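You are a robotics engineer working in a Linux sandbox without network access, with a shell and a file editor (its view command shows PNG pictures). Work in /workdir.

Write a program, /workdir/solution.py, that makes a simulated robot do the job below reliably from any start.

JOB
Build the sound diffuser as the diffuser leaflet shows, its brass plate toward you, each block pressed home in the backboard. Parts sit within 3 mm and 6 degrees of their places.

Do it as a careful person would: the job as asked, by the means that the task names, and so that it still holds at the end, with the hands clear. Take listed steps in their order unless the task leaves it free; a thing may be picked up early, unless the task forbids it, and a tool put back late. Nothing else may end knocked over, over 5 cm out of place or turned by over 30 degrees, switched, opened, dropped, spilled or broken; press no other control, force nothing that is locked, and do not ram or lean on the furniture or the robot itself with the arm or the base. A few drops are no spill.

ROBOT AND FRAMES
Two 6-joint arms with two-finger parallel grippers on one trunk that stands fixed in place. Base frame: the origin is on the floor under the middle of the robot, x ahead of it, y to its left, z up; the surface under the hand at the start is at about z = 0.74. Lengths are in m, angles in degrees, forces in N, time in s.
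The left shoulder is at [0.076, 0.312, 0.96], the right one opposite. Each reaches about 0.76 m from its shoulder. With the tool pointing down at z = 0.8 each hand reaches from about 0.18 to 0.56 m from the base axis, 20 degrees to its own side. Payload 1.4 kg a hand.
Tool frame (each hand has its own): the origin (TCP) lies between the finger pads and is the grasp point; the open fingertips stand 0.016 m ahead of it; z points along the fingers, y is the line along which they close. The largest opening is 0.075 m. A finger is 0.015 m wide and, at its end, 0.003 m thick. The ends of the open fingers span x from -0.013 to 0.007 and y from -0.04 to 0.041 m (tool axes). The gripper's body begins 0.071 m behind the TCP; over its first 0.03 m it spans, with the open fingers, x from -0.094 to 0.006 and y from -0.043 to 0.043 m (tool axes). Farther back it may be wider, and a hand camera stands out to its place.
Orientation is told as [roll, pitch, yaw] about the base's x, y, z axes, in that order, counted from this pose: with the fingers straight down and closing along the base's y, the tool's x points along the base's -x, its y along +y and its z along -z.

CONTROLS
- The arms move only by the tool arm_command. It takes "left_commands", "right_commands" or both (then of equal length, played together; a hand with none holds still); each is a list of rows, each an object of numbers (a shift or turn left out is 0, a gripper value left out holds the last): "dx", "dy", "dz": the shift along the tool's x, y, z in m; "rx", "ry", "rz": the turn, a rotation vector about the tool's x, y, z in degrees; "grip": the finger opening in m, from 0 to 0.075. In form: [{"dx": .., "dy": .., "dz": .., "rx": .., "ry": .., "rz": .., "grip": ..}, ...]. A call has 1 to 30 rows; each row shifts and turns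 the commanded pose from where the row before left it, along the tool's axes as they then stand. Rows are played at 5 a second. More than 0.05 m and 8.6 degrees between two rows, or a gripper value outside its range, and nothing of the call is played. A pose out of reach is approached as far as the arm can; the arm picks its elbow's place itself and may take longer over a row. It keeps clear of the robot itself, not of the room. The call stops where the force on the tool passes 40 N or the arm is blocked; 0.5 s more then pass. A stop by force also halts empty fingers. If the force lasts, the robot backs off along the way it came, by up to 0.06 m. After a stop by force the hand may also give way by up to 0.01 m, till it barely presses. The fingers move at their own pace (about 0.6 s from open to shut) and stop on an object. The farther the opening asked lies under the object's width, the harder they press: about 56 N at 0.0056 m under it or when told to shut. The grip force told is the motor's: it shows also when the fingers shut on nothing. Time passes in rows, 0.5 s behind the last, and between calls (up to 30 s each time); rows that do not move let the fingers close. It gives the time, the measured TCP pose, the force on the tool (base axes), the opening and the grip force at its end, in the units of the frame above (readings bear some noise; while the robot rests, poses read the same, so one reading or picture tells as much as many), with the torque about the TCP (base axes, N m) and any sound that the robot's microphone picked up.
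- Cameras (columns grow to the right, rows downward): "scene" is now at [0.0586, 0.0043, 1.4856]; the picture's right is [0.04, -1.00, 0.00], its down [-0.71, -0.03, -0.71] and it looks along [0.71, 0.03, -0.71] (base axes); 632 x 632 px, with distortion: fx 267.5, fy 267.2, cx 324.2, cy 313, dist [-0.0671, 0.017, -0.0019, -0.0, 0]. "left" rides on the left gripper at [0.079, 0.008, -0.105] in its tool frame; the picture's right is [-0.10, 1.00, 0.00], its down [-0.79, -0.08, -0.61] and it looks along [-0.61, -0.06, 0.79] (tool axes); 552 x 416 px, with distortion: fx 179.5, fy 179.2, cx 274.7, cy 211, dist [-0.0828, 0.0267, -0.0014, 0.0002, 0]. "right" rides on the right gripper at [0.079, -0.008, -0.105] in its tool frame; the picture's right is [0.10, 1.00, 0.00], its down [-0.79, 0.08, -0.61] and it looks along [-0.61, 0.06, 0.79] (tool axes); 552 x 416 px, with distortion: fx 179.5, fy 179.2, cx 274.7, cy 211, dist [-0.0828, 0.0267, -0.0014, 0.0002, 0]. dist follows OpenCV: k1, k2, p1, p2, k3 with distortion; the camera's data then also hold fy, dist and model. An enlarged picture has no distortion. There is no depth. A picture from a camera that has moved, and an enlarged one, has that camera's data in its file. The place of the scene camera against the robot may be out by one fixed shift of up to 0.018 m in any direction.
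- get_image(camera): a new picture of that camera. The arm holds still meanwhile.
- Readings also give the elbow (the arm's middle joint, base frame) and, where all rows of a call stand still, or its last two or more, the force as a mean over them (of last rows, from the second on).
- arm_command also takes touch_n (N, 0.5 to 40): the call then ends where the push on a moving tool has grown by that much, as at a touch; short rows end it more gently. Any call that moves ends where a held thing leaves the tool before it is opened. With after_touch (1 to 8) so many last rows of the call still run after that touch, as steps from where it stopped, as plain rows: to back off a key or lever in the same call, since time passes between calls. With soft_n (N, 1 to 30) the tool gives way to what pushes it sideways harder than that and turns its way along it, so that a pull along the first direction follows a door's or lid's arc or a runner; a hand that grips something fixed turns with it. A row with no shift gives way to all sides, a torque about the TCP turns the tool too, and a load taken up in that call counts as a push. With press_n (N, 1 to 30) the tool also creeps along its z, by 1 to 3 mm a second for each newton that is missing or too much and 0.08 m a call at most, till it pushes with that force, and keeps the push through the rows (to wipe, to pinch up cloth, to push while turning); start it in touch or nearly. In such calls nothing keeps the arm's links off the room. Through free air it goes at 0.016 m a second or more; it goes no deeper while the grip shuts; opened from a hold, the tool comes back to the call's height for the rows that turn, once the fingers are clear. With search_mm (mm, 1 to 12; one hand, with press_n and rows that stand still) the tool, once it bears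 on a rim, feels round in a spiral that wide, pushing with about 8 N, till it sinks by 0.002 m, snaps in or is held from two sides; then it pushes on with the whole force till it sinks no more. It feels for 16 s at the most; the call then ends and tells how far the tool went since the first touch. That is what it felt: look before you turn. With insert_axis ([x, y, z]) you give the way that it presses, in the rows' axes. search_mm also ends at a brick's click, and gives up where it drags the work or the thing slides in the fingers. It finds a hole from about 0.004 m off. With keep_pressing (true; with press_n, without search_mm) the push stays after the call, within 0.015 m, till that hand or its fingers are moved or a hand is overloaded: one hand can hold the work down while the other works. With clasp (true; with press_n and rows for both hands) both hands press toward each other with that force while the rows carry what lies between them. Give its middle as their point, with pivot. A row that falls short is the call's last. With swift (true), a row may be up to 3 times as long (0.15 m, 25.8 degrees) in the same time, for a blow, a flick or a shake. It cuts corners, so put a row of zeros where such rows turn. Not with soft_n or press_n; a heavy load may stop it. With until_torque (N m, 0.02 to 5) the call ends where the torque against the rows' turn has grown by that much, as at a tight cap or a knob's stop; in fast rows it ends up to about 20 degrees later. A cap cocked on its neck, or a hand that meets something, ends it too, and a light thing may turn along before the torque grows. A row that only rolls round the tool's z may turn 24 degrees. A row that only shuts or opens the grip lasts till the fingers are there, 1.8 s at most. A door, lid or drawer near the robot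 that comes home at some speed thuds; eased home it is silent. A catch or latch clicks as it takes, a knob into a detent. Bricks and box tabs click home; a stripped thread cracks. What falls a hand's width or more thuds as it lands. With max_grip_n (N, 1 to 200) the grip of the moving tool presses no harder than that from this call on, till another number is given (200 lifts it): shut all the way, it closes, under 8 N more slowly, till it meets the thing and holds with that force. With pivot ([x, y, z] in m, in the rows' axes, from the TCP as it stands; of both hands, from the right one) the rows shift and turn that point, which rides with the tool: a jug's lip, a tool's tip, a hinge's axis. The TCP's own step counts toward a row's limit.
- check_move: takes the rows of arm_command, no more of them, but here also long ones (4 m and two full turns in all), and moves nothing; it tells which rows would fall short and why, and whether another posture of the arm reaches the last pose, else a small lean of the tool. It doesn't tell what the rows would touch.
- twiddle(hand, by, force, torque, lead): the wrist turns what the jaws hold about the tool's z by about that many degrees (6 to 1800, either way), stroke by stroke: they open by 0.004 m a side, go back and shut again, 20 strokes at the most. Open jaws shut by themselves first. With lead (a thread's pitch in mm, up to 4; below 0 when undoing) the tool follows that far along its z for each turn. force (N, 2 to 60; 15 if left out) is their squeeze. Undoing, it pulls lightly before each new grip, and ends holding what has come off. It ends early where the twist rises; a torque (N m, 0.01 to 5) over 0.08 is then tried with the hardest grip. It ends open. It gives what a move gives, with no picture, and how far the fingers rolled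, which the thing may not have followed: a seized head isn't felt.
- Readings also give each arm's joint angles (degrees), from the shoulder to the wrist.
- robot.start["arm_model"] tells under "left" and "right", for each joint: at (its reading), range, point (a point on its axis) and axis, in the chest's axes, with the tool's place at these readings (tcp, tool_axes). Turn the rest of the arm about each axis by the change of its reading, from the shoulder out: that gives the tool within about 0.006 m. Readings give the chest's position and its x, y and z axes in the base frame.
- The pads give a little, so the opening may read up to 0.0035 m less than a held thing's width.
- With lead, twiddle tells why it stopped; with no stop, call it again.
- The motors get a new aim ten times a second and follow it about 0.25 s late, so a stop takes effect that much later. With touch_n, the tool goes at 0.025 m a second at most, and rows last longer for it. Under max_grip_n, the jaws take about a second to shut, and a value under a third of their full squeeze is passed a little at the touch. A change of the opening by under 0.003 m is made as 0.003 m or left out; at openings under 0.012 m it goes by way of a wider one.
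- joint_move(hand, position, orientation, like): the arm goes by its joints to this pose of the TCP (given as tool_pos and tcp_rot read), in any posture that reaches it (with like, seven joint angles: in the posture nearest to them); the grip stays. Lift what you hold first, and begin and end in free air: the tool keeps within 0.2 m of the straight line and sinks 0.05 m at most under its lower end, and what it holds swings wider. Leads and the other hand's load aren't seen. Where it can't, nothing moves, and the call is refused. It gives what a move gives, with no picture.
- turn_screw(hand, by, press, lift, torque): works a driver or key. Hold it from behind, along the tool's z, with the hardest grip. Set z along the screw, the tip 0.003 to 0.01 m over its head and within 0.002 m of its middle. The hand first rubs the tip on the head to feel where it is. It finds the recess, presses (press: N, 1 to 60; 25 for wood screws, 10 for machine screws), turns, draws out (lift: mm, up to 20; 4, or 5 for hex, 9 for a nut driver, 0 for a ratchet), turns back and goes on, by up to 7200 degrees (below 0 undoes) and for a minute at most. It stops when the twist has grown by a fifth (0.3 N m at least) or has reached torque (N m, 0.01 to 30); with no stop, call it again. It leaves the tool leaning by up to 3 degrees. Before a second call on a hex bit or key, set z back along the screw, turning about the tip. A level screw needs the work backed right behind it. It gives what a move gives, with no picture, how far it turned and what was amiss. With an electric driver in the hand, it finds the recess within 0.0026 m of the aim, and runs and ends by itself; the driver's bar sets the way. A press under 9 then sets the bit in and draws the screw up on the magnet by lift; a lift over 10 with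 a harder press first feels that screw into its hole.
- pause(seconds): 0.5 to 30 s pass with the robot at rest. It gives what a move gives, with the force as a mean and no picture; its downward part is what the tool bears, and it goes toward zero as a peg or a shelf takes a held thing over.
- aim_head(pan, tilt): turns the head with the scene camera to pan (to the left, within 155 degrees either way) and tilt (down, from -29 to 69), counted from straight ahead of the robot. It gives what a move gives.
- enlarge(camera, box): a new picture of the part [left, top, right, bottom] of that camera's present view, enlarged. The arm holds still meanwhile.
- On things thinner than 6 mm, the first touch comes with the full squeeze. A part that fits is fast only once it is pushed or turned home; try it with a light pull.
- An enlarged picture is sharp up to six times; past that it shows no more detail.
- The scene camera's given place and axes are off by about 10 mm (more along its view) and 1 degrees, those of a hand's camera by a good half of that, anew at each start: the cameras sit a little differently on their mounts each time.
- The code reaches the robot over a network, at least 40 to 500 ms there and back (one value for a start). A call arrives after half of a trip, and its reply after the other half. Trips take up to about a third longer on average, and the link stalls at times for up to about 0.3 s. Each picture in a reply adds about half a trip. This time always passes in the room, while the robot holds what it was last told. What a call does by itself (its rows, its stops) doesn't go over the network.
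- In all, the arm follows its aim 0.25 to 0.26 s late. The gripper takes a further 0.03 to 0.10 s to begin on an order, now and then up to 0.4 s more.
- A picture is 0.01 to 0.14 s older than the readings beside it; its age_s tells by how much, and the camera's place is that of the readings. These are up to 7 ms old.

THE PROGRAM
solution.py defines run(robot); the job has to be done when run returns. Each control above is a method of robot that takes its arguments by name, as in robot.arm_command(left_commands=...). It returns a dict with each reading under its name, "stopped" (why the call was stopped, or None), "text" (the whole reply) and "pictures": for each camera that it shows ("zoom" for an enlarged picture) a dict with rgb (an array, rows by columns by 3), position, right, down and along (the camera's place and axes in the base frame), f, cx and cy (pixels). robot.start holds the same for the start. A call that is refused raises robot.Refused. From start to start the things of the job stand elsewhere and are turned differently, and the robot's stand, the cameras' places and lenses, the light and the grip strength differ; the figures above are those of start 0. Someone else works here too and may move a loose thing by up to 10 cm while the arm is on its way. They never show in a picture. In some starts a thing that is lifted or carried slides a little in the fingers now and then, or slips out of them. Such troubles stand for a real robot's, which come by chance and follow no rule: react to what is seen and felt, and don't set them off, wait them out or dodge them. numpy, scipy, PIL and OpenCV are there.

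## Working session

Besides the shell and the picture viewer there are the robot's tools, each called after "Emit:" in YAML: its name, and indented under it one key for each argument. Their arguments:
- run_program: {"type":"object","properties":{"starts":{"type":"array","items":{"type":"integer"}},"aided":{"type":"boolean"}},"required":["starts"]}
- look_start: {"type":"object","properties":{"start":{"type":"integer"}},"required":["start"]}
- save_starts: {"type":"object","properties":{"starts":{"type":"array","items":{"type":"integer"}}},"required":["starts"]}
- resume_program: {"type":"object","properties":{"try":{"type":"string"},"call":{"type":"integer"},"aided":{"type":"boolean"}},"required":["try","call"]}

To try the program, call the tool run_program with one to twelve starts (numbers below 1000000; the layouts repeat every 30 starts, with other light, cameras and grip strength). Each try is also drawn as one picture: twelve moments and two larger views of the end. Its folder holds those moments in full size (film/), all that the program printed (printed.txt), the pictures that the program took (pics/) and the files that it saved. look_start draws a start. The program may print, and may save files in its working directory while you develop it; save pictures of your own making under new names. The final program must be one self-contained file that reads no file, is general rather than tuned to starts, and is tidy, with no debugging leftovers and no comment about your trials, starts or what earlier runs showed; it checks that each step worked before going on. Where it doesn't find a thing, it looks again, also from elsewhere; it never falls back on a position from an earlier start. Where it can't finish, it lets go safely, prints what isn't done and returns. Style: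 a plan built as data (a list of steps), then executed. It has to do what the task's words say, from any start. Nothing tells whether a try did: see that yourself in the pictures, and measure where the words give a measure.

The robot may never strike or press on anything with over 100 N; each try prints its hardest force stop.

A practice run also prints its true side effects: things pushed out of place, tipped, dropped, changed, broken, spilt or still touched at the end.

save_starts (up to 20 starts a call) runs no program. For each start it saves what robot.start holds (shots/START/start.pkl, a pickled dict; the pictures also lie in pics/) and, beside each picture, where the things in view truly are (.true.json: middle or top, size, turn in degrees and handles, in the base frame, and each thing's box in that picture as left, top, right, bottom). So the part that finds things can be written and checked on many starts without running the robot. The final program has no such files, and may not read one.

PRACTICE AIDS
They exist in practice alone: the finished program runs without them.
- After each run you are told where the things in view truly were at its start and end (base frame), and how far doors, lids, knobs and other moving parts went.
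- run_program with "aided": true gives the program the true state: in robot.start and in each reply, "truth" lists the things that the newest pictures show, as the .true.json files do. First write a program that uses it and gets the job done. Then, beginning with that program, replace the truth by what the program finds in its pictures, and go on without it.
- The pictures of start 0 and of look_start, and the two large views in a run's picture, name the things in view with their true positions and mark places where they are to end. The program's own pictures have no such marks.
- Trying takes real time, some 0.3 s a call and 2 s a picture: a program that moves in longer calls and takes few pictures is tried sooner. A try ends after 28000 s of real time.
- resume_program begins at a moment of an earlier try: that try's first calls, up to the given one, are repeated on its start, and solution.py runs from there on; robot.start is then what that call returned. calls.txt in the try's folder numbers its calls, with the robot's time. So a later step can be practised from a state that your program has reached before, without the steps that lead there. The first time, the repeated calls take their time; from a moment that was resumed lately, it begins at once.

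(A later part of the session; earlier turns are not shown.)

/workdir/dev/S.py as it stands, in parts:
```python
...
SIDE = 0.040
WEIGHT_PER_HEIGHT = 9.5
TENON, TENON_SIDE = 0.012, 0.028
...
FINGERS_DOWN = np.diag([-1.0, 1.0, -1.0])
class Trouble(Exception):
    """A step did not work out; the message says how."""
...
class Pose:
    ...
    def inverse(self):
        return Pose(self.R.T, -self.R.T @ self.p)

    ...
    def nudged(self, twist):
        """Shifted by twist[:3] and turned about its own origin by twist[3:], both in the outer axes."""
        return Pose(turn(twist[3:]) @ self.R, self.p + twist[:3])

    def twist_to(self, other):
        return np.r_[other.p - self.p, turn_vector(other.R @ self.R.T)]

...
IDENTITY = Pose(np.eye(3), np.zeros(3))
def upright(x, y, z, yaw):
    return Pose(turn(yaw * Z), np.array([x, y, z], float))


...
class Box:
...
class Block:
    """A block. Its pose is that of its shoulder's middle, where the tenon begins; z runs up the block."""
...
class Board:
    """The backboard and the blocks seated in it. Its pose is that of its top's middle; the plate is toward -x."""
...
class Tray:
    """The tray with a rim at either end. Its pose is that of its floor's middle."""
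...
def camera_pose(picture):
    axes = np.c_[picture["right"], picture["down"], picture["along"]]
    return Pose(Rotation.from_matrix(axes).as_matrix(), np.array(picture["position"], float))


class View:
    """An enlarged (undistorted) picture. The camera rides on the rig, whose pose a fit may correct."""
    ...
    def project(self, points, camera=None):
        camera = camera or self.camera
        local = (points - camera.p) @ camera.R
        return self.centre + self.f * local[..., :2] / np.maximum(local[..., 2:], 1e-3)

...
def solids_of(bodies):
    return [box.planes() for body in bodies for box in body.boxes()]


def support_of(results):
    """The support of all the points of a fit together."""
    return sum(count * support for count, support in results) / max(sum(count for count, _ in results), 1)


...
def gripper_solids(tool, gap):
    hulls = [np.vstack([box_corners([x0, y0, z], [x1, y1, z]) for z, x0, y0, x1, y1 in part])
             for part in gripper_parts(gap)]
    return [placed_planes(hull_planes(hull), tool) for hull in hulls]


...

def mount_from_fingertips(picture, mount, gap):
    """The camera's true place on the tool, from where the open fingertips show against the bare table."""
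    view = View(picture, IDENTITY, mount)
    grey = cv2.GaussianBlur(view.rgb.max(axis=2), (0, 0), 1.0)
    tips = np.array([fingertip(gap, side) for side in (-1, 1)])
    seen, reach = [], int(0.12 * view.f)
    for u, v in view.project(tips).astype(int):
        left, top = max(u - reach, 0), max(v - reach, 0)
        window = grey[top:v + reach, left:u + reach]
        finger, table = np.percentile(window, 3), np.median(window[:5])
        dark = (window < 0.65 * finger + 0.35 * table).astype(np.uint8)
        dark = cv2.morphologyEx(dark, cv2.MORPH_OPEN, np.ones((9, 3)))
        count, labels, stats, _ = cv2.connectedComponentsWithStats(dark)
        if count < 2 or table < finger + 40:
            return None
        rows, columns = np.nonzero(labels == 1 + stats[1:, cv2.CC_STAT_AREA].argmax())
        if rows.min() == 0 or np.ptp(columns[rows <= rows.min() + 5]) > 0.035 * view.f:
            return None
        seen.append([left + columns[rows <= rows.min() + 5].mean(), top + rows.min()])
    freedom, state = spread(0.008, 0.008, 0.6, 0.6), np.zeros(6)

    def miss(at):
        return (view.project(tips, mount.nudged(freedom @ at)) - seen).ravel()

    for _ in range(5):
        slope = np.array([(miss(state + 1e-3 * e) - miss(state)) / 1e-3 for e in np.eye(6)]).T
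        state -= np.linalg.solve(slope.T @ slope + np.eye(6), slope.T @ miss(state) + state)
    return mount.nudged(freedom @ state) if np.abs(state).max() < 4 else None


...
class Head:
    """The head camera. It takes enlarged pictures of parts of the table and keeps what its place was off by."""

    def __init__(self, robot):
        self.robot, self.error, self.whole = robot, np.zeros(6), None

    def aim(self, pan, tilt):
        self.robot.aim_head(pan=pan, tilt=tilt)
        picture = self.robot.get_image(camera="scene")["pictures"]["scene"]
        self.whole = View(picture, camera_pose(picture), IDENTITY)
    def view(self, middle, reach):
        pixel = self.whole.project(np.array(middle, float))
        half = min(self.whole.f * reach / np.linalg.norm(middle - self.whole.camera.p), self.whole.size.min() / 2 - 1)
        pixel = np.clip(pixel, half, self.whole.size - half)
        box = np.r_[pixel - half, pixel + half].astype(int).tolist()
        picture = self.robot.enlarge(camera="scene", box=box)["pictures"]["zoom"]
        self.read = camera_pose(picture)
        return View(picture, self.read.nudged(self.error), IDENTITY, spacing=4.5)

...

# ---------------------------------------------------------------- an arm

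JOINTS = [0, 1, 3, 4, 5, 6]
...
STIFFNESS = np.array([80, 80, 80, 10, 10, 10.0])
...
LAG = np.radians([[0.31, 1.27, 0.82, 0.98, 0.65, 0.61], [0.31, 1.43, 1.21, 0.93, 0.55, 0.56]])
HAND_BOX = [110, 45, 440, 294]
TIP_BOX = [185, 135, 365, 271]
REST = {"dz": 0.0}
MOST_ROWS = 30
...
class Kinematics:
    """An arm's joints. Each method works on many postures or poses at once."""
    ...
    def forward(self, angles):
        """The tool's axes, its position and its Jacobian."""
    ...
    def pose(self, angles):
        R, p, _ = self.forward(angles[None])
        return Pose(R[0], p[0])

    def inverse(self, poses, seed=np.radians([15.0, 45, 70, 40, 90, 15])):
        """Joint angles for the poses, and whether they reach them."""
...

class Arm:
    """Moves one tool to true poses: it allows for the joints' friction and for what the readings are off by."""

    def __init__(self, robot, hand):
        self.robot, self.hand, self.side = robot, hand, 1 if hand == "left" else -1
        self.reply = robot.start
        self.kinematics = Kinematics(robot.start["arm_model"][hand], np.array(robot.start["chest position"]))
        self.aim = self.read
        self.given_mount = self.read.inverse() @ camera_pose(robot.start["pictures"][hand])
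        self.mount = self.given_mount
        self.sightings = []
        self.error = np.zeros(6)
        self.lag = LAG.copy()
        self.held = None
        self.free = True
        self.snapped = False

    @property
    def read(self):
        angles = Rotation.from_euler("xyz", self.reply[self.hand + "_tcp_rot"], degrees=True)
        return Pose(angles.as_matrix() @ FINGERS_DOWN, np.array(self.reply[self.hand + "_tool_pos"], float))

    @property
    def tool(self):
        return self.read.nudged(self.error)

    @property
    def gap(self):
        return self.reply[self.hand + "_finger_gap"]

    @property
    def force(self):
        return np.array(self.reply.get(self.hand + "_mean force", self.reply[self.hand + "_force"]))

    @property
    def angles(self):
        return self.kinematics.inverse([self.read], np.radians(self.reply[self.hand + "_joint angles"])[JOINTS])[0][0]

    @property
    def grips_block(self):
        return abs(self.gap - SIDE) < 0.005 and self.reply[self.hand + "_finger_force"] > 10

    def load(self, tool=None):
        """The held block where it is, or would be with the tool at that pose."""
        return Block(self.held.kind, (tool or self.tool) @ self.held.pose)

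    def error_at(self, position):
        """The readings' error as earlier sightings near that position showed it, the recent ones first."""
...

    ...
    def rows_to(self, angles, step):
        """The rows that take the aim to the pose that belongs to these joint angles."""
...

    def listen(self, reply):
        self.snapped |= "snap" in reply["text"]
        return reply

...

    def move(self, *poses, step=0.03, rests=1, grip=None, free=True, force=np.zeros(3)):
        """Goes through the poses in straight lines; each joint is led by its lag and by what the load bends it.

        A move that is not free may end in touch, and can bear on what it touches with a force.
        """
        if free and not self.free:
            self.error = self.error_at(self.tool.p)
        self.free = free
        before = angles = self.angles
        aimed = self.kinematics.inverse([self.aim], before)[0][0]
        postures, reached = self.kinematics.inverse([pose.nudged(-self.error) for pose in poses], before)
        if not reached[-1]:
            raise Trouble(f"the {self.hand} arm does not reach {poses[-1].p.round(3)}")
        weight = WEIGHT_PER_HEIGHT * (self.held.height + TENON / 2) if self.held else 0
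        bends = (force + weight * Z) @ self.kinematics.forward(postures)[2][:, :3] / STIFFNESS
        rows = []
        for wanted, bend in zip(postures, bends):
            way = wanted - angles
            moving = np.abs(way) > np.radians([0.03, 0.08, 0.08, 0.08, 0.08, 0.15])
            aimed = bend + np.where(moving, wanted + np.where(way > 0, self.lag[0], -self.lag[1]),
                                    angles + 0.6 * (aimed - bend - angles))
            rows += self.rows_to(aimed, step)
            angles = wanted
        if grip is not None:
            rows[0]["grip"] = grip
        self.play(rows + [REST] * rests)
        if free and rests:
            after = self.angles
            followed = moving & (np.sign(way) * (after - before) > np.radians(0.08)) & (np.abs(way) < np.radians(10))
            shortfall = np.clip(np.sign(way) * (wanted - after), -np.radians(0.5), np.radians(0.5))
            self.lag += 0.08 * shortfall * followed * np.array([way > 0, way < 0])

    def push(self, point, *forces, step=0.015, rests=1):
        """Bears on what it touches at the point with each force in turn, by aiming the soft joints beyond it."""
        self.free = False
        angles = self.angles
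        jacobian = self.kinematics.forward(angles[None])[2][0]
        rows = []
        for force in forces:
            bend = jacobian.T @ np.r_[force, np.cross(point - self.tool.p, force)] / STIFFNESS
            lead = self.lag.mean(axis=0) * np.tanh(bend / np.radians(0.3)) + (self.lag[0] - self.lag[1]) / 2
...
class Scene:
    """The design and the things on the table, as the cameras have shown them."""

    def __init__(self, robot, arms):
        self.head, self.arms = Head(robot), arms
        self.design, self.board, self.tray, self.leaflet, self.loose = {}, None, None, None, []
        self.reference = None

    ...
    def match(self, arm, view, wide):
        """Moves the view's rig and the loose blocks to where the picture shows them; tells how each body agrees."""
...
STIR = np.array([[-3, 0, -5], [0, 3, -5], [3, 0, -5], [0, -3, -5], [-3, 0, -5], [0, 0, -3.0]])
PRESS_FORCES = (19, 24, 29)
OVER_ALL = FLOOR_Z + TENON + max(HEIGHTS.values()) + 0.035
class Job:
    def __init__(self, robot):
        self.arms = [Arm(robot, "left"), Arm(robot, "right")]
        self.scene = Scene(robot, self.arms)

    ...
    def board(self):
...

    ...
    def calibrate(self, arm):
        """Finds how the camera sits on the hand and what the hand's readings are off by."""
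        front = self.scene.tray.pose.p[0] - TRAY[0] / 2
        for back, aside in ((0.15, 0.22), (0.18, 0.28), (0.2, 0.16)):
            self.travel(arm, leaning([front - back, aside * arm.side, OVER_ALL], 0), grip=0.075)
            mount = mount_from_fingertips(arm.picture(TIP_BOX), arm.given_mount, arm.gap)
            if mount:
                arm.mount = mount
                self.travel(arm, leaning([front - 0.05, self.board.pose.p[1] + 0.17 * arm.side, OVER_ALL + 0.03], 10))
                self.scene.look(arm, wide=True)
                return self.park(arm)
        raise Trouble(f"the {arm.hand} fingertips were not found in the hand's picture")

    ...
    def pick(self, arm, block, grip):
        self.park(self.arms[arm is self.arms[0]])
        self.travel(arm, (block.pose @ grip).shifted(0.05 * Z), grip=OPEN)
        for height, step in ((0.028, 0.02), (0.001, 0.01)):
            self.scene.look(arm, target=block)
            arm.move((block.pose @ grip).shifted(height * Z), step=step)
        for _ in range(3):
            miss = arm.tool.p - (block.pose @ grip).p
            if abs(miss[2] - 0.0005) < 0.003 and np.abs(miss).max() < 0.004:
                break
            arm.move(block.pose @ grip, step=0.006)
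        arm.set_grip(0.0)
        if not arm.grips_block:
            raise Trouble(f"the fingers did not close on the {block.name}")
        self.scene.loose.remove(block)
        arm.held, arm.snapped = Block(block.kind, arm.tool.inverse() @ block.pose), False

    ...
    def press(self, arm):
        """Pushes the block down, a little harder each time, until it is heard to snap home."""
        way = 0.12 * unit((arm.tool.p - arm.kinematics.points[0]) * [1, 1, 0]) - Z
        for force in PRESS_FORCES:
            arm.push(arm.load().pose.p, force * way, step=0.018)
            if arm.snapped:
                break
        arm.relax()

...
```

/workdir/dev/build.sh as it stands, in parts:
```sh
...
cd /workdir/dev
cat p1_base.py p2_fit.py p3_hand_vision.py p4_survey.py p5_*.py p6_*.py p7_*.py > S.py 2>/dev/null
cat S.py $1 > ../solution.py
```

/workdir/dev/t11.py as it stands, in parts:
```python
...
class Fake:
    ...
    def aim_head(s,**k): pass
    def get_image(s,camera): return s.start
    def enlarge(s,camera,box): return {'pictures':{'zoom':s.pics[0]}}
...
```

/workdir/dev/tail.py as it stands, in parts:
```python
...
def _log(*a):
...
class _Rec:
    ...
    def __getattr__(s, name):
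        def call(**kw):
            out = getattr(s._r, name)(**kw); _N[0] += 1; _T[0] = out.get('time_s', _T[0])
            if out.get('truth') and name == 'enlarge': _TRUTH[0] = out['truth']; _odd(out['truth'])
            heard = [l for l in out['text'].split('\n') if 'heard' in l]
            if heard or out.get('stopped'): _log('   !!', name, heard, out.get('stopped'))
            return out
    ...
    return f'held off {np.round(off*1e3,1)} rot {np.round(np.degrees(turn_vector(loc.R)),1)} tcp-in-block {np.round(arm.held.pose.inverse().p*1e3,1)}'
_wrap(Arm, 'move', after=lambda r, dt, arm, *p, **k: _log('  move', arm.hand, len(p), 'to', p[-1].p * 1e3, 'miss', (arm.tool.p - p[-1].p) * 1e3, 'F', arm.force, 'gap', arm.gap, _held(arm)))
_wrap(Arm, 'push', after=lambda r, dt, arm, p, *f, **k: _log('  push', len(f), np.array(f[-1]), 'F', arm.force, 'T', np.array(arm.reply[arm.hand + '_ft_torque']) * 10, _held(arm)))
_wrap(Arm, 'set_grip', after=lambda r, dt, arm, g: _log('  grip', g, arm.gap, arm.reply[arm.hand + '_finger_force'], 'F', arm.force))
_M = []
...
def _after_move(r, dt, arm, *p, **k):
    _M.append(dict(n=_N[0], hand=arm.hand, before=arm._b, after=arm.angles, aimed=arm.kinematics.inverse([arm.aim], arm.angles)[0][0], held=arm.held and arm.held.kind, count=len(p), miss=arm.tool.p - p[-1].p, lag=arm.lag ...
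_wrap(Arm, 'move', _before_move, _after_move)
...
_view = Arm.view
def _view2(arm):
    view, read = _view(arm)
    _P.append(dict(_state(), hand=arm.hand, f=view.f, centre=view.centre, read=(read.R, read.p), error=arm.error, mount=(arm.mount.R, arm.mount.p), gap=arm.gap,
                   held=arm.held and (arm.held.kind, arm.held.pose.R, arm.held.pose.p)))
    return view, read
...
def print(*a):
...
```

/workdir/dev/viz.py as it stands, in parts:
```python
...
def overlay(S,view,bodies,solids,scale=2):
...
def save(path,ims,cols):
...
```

```bash
cd /workdir/dev
python3 - <<'EOF'
s=open('p5_arm.py').read()
i=s.index('class Arm:')
s=s[:i]+'''class Arm:
    """Moves one tool to true poses: it allows for the joints' friction and for what the readings are off by."""

    def __init__(self, link, hand):
        self.link, self.hand, self.side = link, hand, 1 if hand == "left" else -1
        start = link.robot.start
        self.kinematics = Kinematics(start["arm_model"][hand], np.array(start["chest position"]))
        self.aim, self.aim_checks = self.read, np.full(len(JOINTS), 4.0)
        self.given_mount = self.read.inverse() @ camera_pose(start["pictures"][hand])
        self.mount = self.given_mount
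        self.error, self.sightings = np.zeros(6), []
        self.held = None
        self.free = True

    def reading(self, name):
        return np.array(self.link.readings[f"{self.hand}_{name}"], float)

    @property
    def read(self):
        angles = Rotation.from_euler("xyz", self.reading("tcp_rot"), degrees=True)
        return Pose(angles.as_matrix() @ FINGERS_DOWN, self.reading("tool_pos"))

    @property
    def tool(self):
        return self.read.nudged(self.error)

    @property
    def gap(self):
        return float(self.reading("finger_gap"))

    @property
    def angles(self):
        return self.kinematics.inverse([self.read], np.radians(self.reading("joint angles"))[JOINTS])[0][0]

    @property
    def grips_block(self):
        return abs(self.gap - SIDE) < 0.005 and self.reading("finger_force") > 10

'''+s[s.index('    def load(self'):s.index('    def listen(')]+'''    def move(self, *poses, step=0.03, rests=1, grip=None, free=True, force=np.zeros(3)):
        """Goes through the poses in straight lines; each joint is led by its lag and by what the load bends it.

        A move in free air also shows where the motors truly aim. Any other may end in touch, and bear on what it
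        touches with the force.
        """
        if free and not self.free:
            self.error = self.error_at(self.tool.p)
        self.free = free
        angles = self.angles
        aimed = self.kinematics.inverse([self.aim], angles)[0][0]
        postures, reached = self.kinematics.inverse([pose.nudged(-self.error) for pose in poses], angles)
        if not reached[-1]:
            raise Trouble(f"the {self.hand} arm does not reach {poses[-1].p.round(3)}")
        weight = WEIGHT_PER_HEIGHT * (self.held.height + TENON / 2) if self.held else 0
        bends = (force + weight * Z) @ self.kinematics.forward(postures)[2][:, :3] / STIFFNESS
        rows = []
        for wanted, bend in zip(postures, bends):
            way = wanted - angles
            moving = np.abs(way) > np.radians([0.03, 0.08, 0.08, 0.08, 0.08, 0.15])
            aimed = bend + np.where(moving, wanted + np.where(way > 0, LAG[0], -LAG[1]),
                                    angles + 0.6 * (aimed - bend - angles))
            rows += self.rows_to(aimed, step)
            angles = wanted
        if grip is not None:
            rows[0]["grip"] = grip
        self.link.play(self, rows + [REST] * rests)
        if free and rests:
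            self.aim_checks = np.minimum(self.aim_checks + moving, 10)
            trusted = np.radians(0.4 + 2 / np.maximum(self.aim_checks, 1) ** 2)
            miss = np.clip(self.angles - wanted, -trusted, trusted)
            self.aim = self.kinematics.pose(aimed + moving * miss / (self.aim_checks + 0.2))

    def push(self, point, *forces, step=0.015, rests=1):
        """Bears on what it touches at the point with each force in turn, by aiming the soft joints beyond it."""
        self.free = False
        angles = self.angles
        jacobian = self.kinematics.forward(angles[None])[2][0]
        rows = []
        for force in forces:
            bend = jacobian.T @ np.r_[force, np.cross(point - self.tool.p, force)] / STIFFNESS
            lead = LAG.mean(axis=0) * np.tanh(bend / np.radians(0.3)) + (LAG[0] - LAG[1]) / 2
            rows += self.rows_to(angles + bend + lead, step)
        self.link.play(self, rows + [REST] * rests, may_stall=True)

    def relax(self):
        self.push(self.tool.p, np.zeros(3), step=0.03, rests=0)

    def set_grip(self, gap):
        self.link.play(self, [{"grip": gap}])

    def view(self, box=HAND_BOX):
        """A picture from the hand, and the tool's pose as read when it was taken."""
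        picture = self.link.picture(self.hand, box)
        read = camera_pose(picture) @ self.given_mount.inverse()
        return View(picture, read.nudged(self.error), self.mount), read


class Link:
    """The robot with its two arms, its newest readings, and whether it has heard a block snap home."""

    def __init__(self, robot):
        self.robot, self.readings, self.snapped = robot, robot.start, False
        self.arms = [Arm(self, "left"), Arm(self, "right")]

    def call(self, control, **arguments):
        try:
            reply = getattr(self.robot, control)(**arguments)
        except self.robot.Refused as refusal:
            raise Trouble(f"the robot refused {control}: {refusal}") from refusal
        self.snapped |= "snap" in reply["text"]
        return reply

    def picture(self, camera, box):
        return self.call("enlarge", camera=camera, box=box)["pictures"]["zoom"]

    def play(self, arm, rows, may_stall=False):
        """Plays the rows. A stop makes the robot aim both arms at about where they then are."""
        for first in range(0, len(rows), MOST_ROWS):
            self.readings = self.call("arm_command", **{arm.hand + "_commands": rows[first:first + MOST_ROWS]})
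            if self.readings["stopped"]:
                for each in self.arms:
                    each.aim = each.read
                arm.aim_checks = np.zeros(len(JOINTS))
                if not may_stall:
                    raise Trouble(f"the {arm.hand} arm was {self.readings['stopped'].split(';')[0]}")
                return
'''
s=s.replace("# ---------------------------------------------------------------- an arm","# ---------------------------------------------------------------- the arms")
open('p5_arm.py','w').write(s)

s=open('p3_hand_vision.py').read()
s=s.replace('''def mount_from_fingertips(picture, mount, gap):
    """The camera's true place on the tool, from where the open fingertips show against the bare table."""
    view = View(picture, IDENTITY, mount)
''','''def mount_from_fingertips(view, gap):
    """The camera's true place on the tool, from where the open fingertips show against the bare table."""
    mount = view.mount
''').replace("view.project(tips).astype(int)","view.project(tips, mount).astype(int)")
open('p3_hand_vision.py','w').write(s)

s=open('p4_survey.py').read()
s=s.replace('''    def __init__(self, robot):
        self.robot, self.error, self.whole = robot, np.zeros(6), None

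    def aim(self, pan, tilt):
        self.robot.aim_head(pan=pan, tilt=tilt)
        picture = self.robot.get_image(camera="scene")["pictures"]["scene"]''','''    def __init__(self, link):
        self.link, self.error, self.whole, self.read = link, np.zeros(6), None, None

    def aim(self, pan, tilt):
        self.link.call("aim_head", pan=pan, tilt=tilt)
        picture = self.link.call("get_image", camera="scene")["pictures"]["scene"]''')
s=s.replace('''        box = np.r_[pixel - half, pixel + half].astype(int).tolist()
        picture = self.robot.enlarge(camera="scene", box=box)["pictures"]["zoom"]
''','''        picture = self.link.picture("scene", np.r_[pixel - half, pixel + half].astype(int).tolist())
''')
open('p4_survey.py','w').write(s)

s=open('p7_a_scene.py').read()
s=s.replace('''    def __init__(self, robot, arms):
        self.head, self.arms = Head(robot), arms''','''    def __init__(self, link):
        self.head, self.arms = Head(link), link.arms''')
open('p7_a_scene.py','w').write(s)

s=open('p7_b_job.py').read()
s=s.replace('''        self.arms = [Arm(robot, "left"), Arm(robot, "right")]
        self.scene = Scene(robot, self.arms)''','''        self.link = Link(robot)
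        self.arms, self.scene = self.link.arms, Scene(self.link)''')
s=s.replace('''            mount = mount_from_fingertips(arm.picture(TIP_BOX), arm.given_mount, arm.gap)
''','''            arm.mount = arm.given_mount
            mount = mount_from_fingertips(arm.view(TIP_BOX)[0], arm.gap)
''')
s=s.replace("arm.held, arm.snapped = Block(block.kind, arm.tool.inverse() @ block.pose), False","arm.held, self.link.snapped = Block(block.kind, arm.tool.inverse() @ block.pose), False").replace("arm.snapped","self.link.snapped")
s=s.replace("arm.push(arm.load().pose.p, force * way, step=0.018)","arm.push(arm.load().pose.p, *np.outer([force, force, force, 4], way), step=0.022, rests=0)").replace("(19, 24, 29)","(20, 25, 30)")
open('p7_b_job.py','w').write(s)

s=open('tail.py').read()
s=s.replace("'F', arm.force","'F', arm.reading('force')").replace("np.array(arm.reply[arm.hand + '_ft_torque'])","arm.reading('ft_torque')").replace("arm.reply[arm.hand + '_finger_force']","arm.reading('finger_force')").replace(" lag=arm.lag.copy(),","")
s=s.replace("def _view2(arm):\n    view, read = _view(arm)\n","def _view2(arm, box=HAND_BOX):\n    view, read = _view(arm, box)\n    if box is not HAND_BOX: return view, read\n")
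s=s.replace("_log('   !!', name, heard, out.get('stopped'))","_log('   !!', name, heard, (out.get('stopped') or '').replace(' (left hand)', '').replace(' (right hand)', '')[:60])")
open('tail.py','w').write(s)
EOF
./build.sh tail.py
cat > replay.py <<'EOF'
from S import *
import S,json,sys,glob,pickle,time
from viz import overlay,save
np.set_printoptions(precision=2,suppress=True,linewidth=200)
class FA:
    def load(s,tool=None): return Block(s.held.kind,tool@s.held.pose)
def scene_of(e):
    sc=Scene.__new__(Scene); sc.design=e['design']; sc.board=Board(Pose(*e['board']),e['design']); sc.board.seated=dict(e['seated']); sc.tray=Tray(Pose(*e['tray']))
    sc.loose=[Block(k,Pose(R,p)) for k,R,p in e['loose']]; sc.leaflet=Box(upright(*e['leaflet'],0),np.array([0,-.1,-.02]),np.array([.1,.3,.25])); sc.arms=[]; sc.reference=e['reference']; return sc
def looks(run):
    L=pickle.load(open(f'../runs/{run}/looks.pkl','rb')); fs=[]
    for f in sorted(glob.glob(f'../runs/{run}/pics/*_zoom.json'),key=lambda f:int(f.split('/')[-1].split('_')[0])):
        j=json.load(open(f))
        if any(abs(j['f']-e['f'])<1e-6 for e in L): fs.append(f)
    if len(fs)!=len(L): print('count',len(fs),len(L))
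    for e,f in zip(L,fs): e['file']=f
    return L
def load(e):
    j=json.load(open(e['file'])); j['rgb']=cv2.imread(e['file'][:-5]+'.png')[...,::-1].copy()
    arm=FA(); arm.hand=e['hand']; arm.gap=e['gap']; arm.held=e['held'] and Block(e['held'][0],Pose(*e['held'][1:]))
    return scene_of(e),arm,View(j,Pose(*e['read']).nudged(e['error']),Pose(*e['mount']))
if __name__=='__main__':
    ims=[]
    for a in sys.argv[1:]:
        run,n=a.split(':'); e=next(e for e in looks(run) if e['n']==int(n))
        for wide in (False,True):
            sc,arm,v=load(e)
            try: r=sc.match(arm,v,wide); print(a,wide,round(support_of(list(r.values())),2),[(b.name,c,round(s,2)) for b,(c,s) in r.items() if c>5],Pose(*e['read']).twist_to(v.rig)*[1e3,1e3,1e3,57,57,57])
            except Trouble as t: print(t)
            if not wide: ims.append(overlay(S,v,[sc.board]+sc.loose,solids_of([sc.board]+sc.loose)+gripper_solids(v.rig,arm.gap),1))
    save('../pics/m.png',ims,2)
EOF
python3 replay.py 020_start4:21 020_start18:41
```

```text
020_start4:21 False 0.81 [('backboard', 57, 0.93), ('short block', 10, 0.97), ('short block', 39, 0.95), ('extra tall block', 43, 0.36), ('extra tall block', 84, 0.87)] [ -1.18  14.74 -18.46   2.66   7.01  -2.37]
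020_start4:21 True 0.81 [('backboard', 57, 0.93), ('short block', 10, 0.97), ('short block', 39, 0.95), ('extra tall block', 43, 0.36), ('extra tall block', 84, 0.87)] [ -1.18  14.74 -18.46   2.66   7.01  -2.37]
020_start18:41 False 0.79 [('backboard', 75, 0.86), ('short block', 6, 0.98), ('short block', 38, 0.95), ('extra tall block', 35, 0.27), ('extra tall block', 83, 0.86)] [ -5.86   1.23 -21.84   2.7    7.37  -0.39]
020_start18:41 True 0.88 [('backboard', 76, 0.88), ('short block', 6, 0.98), ('short block', 38, 0.93), ('extra tall block', 41, 0.78), ('extra tall block', 78, 0.9)] [ -8.33   1.03 -21.91   2.8    6.84   0.59]
```

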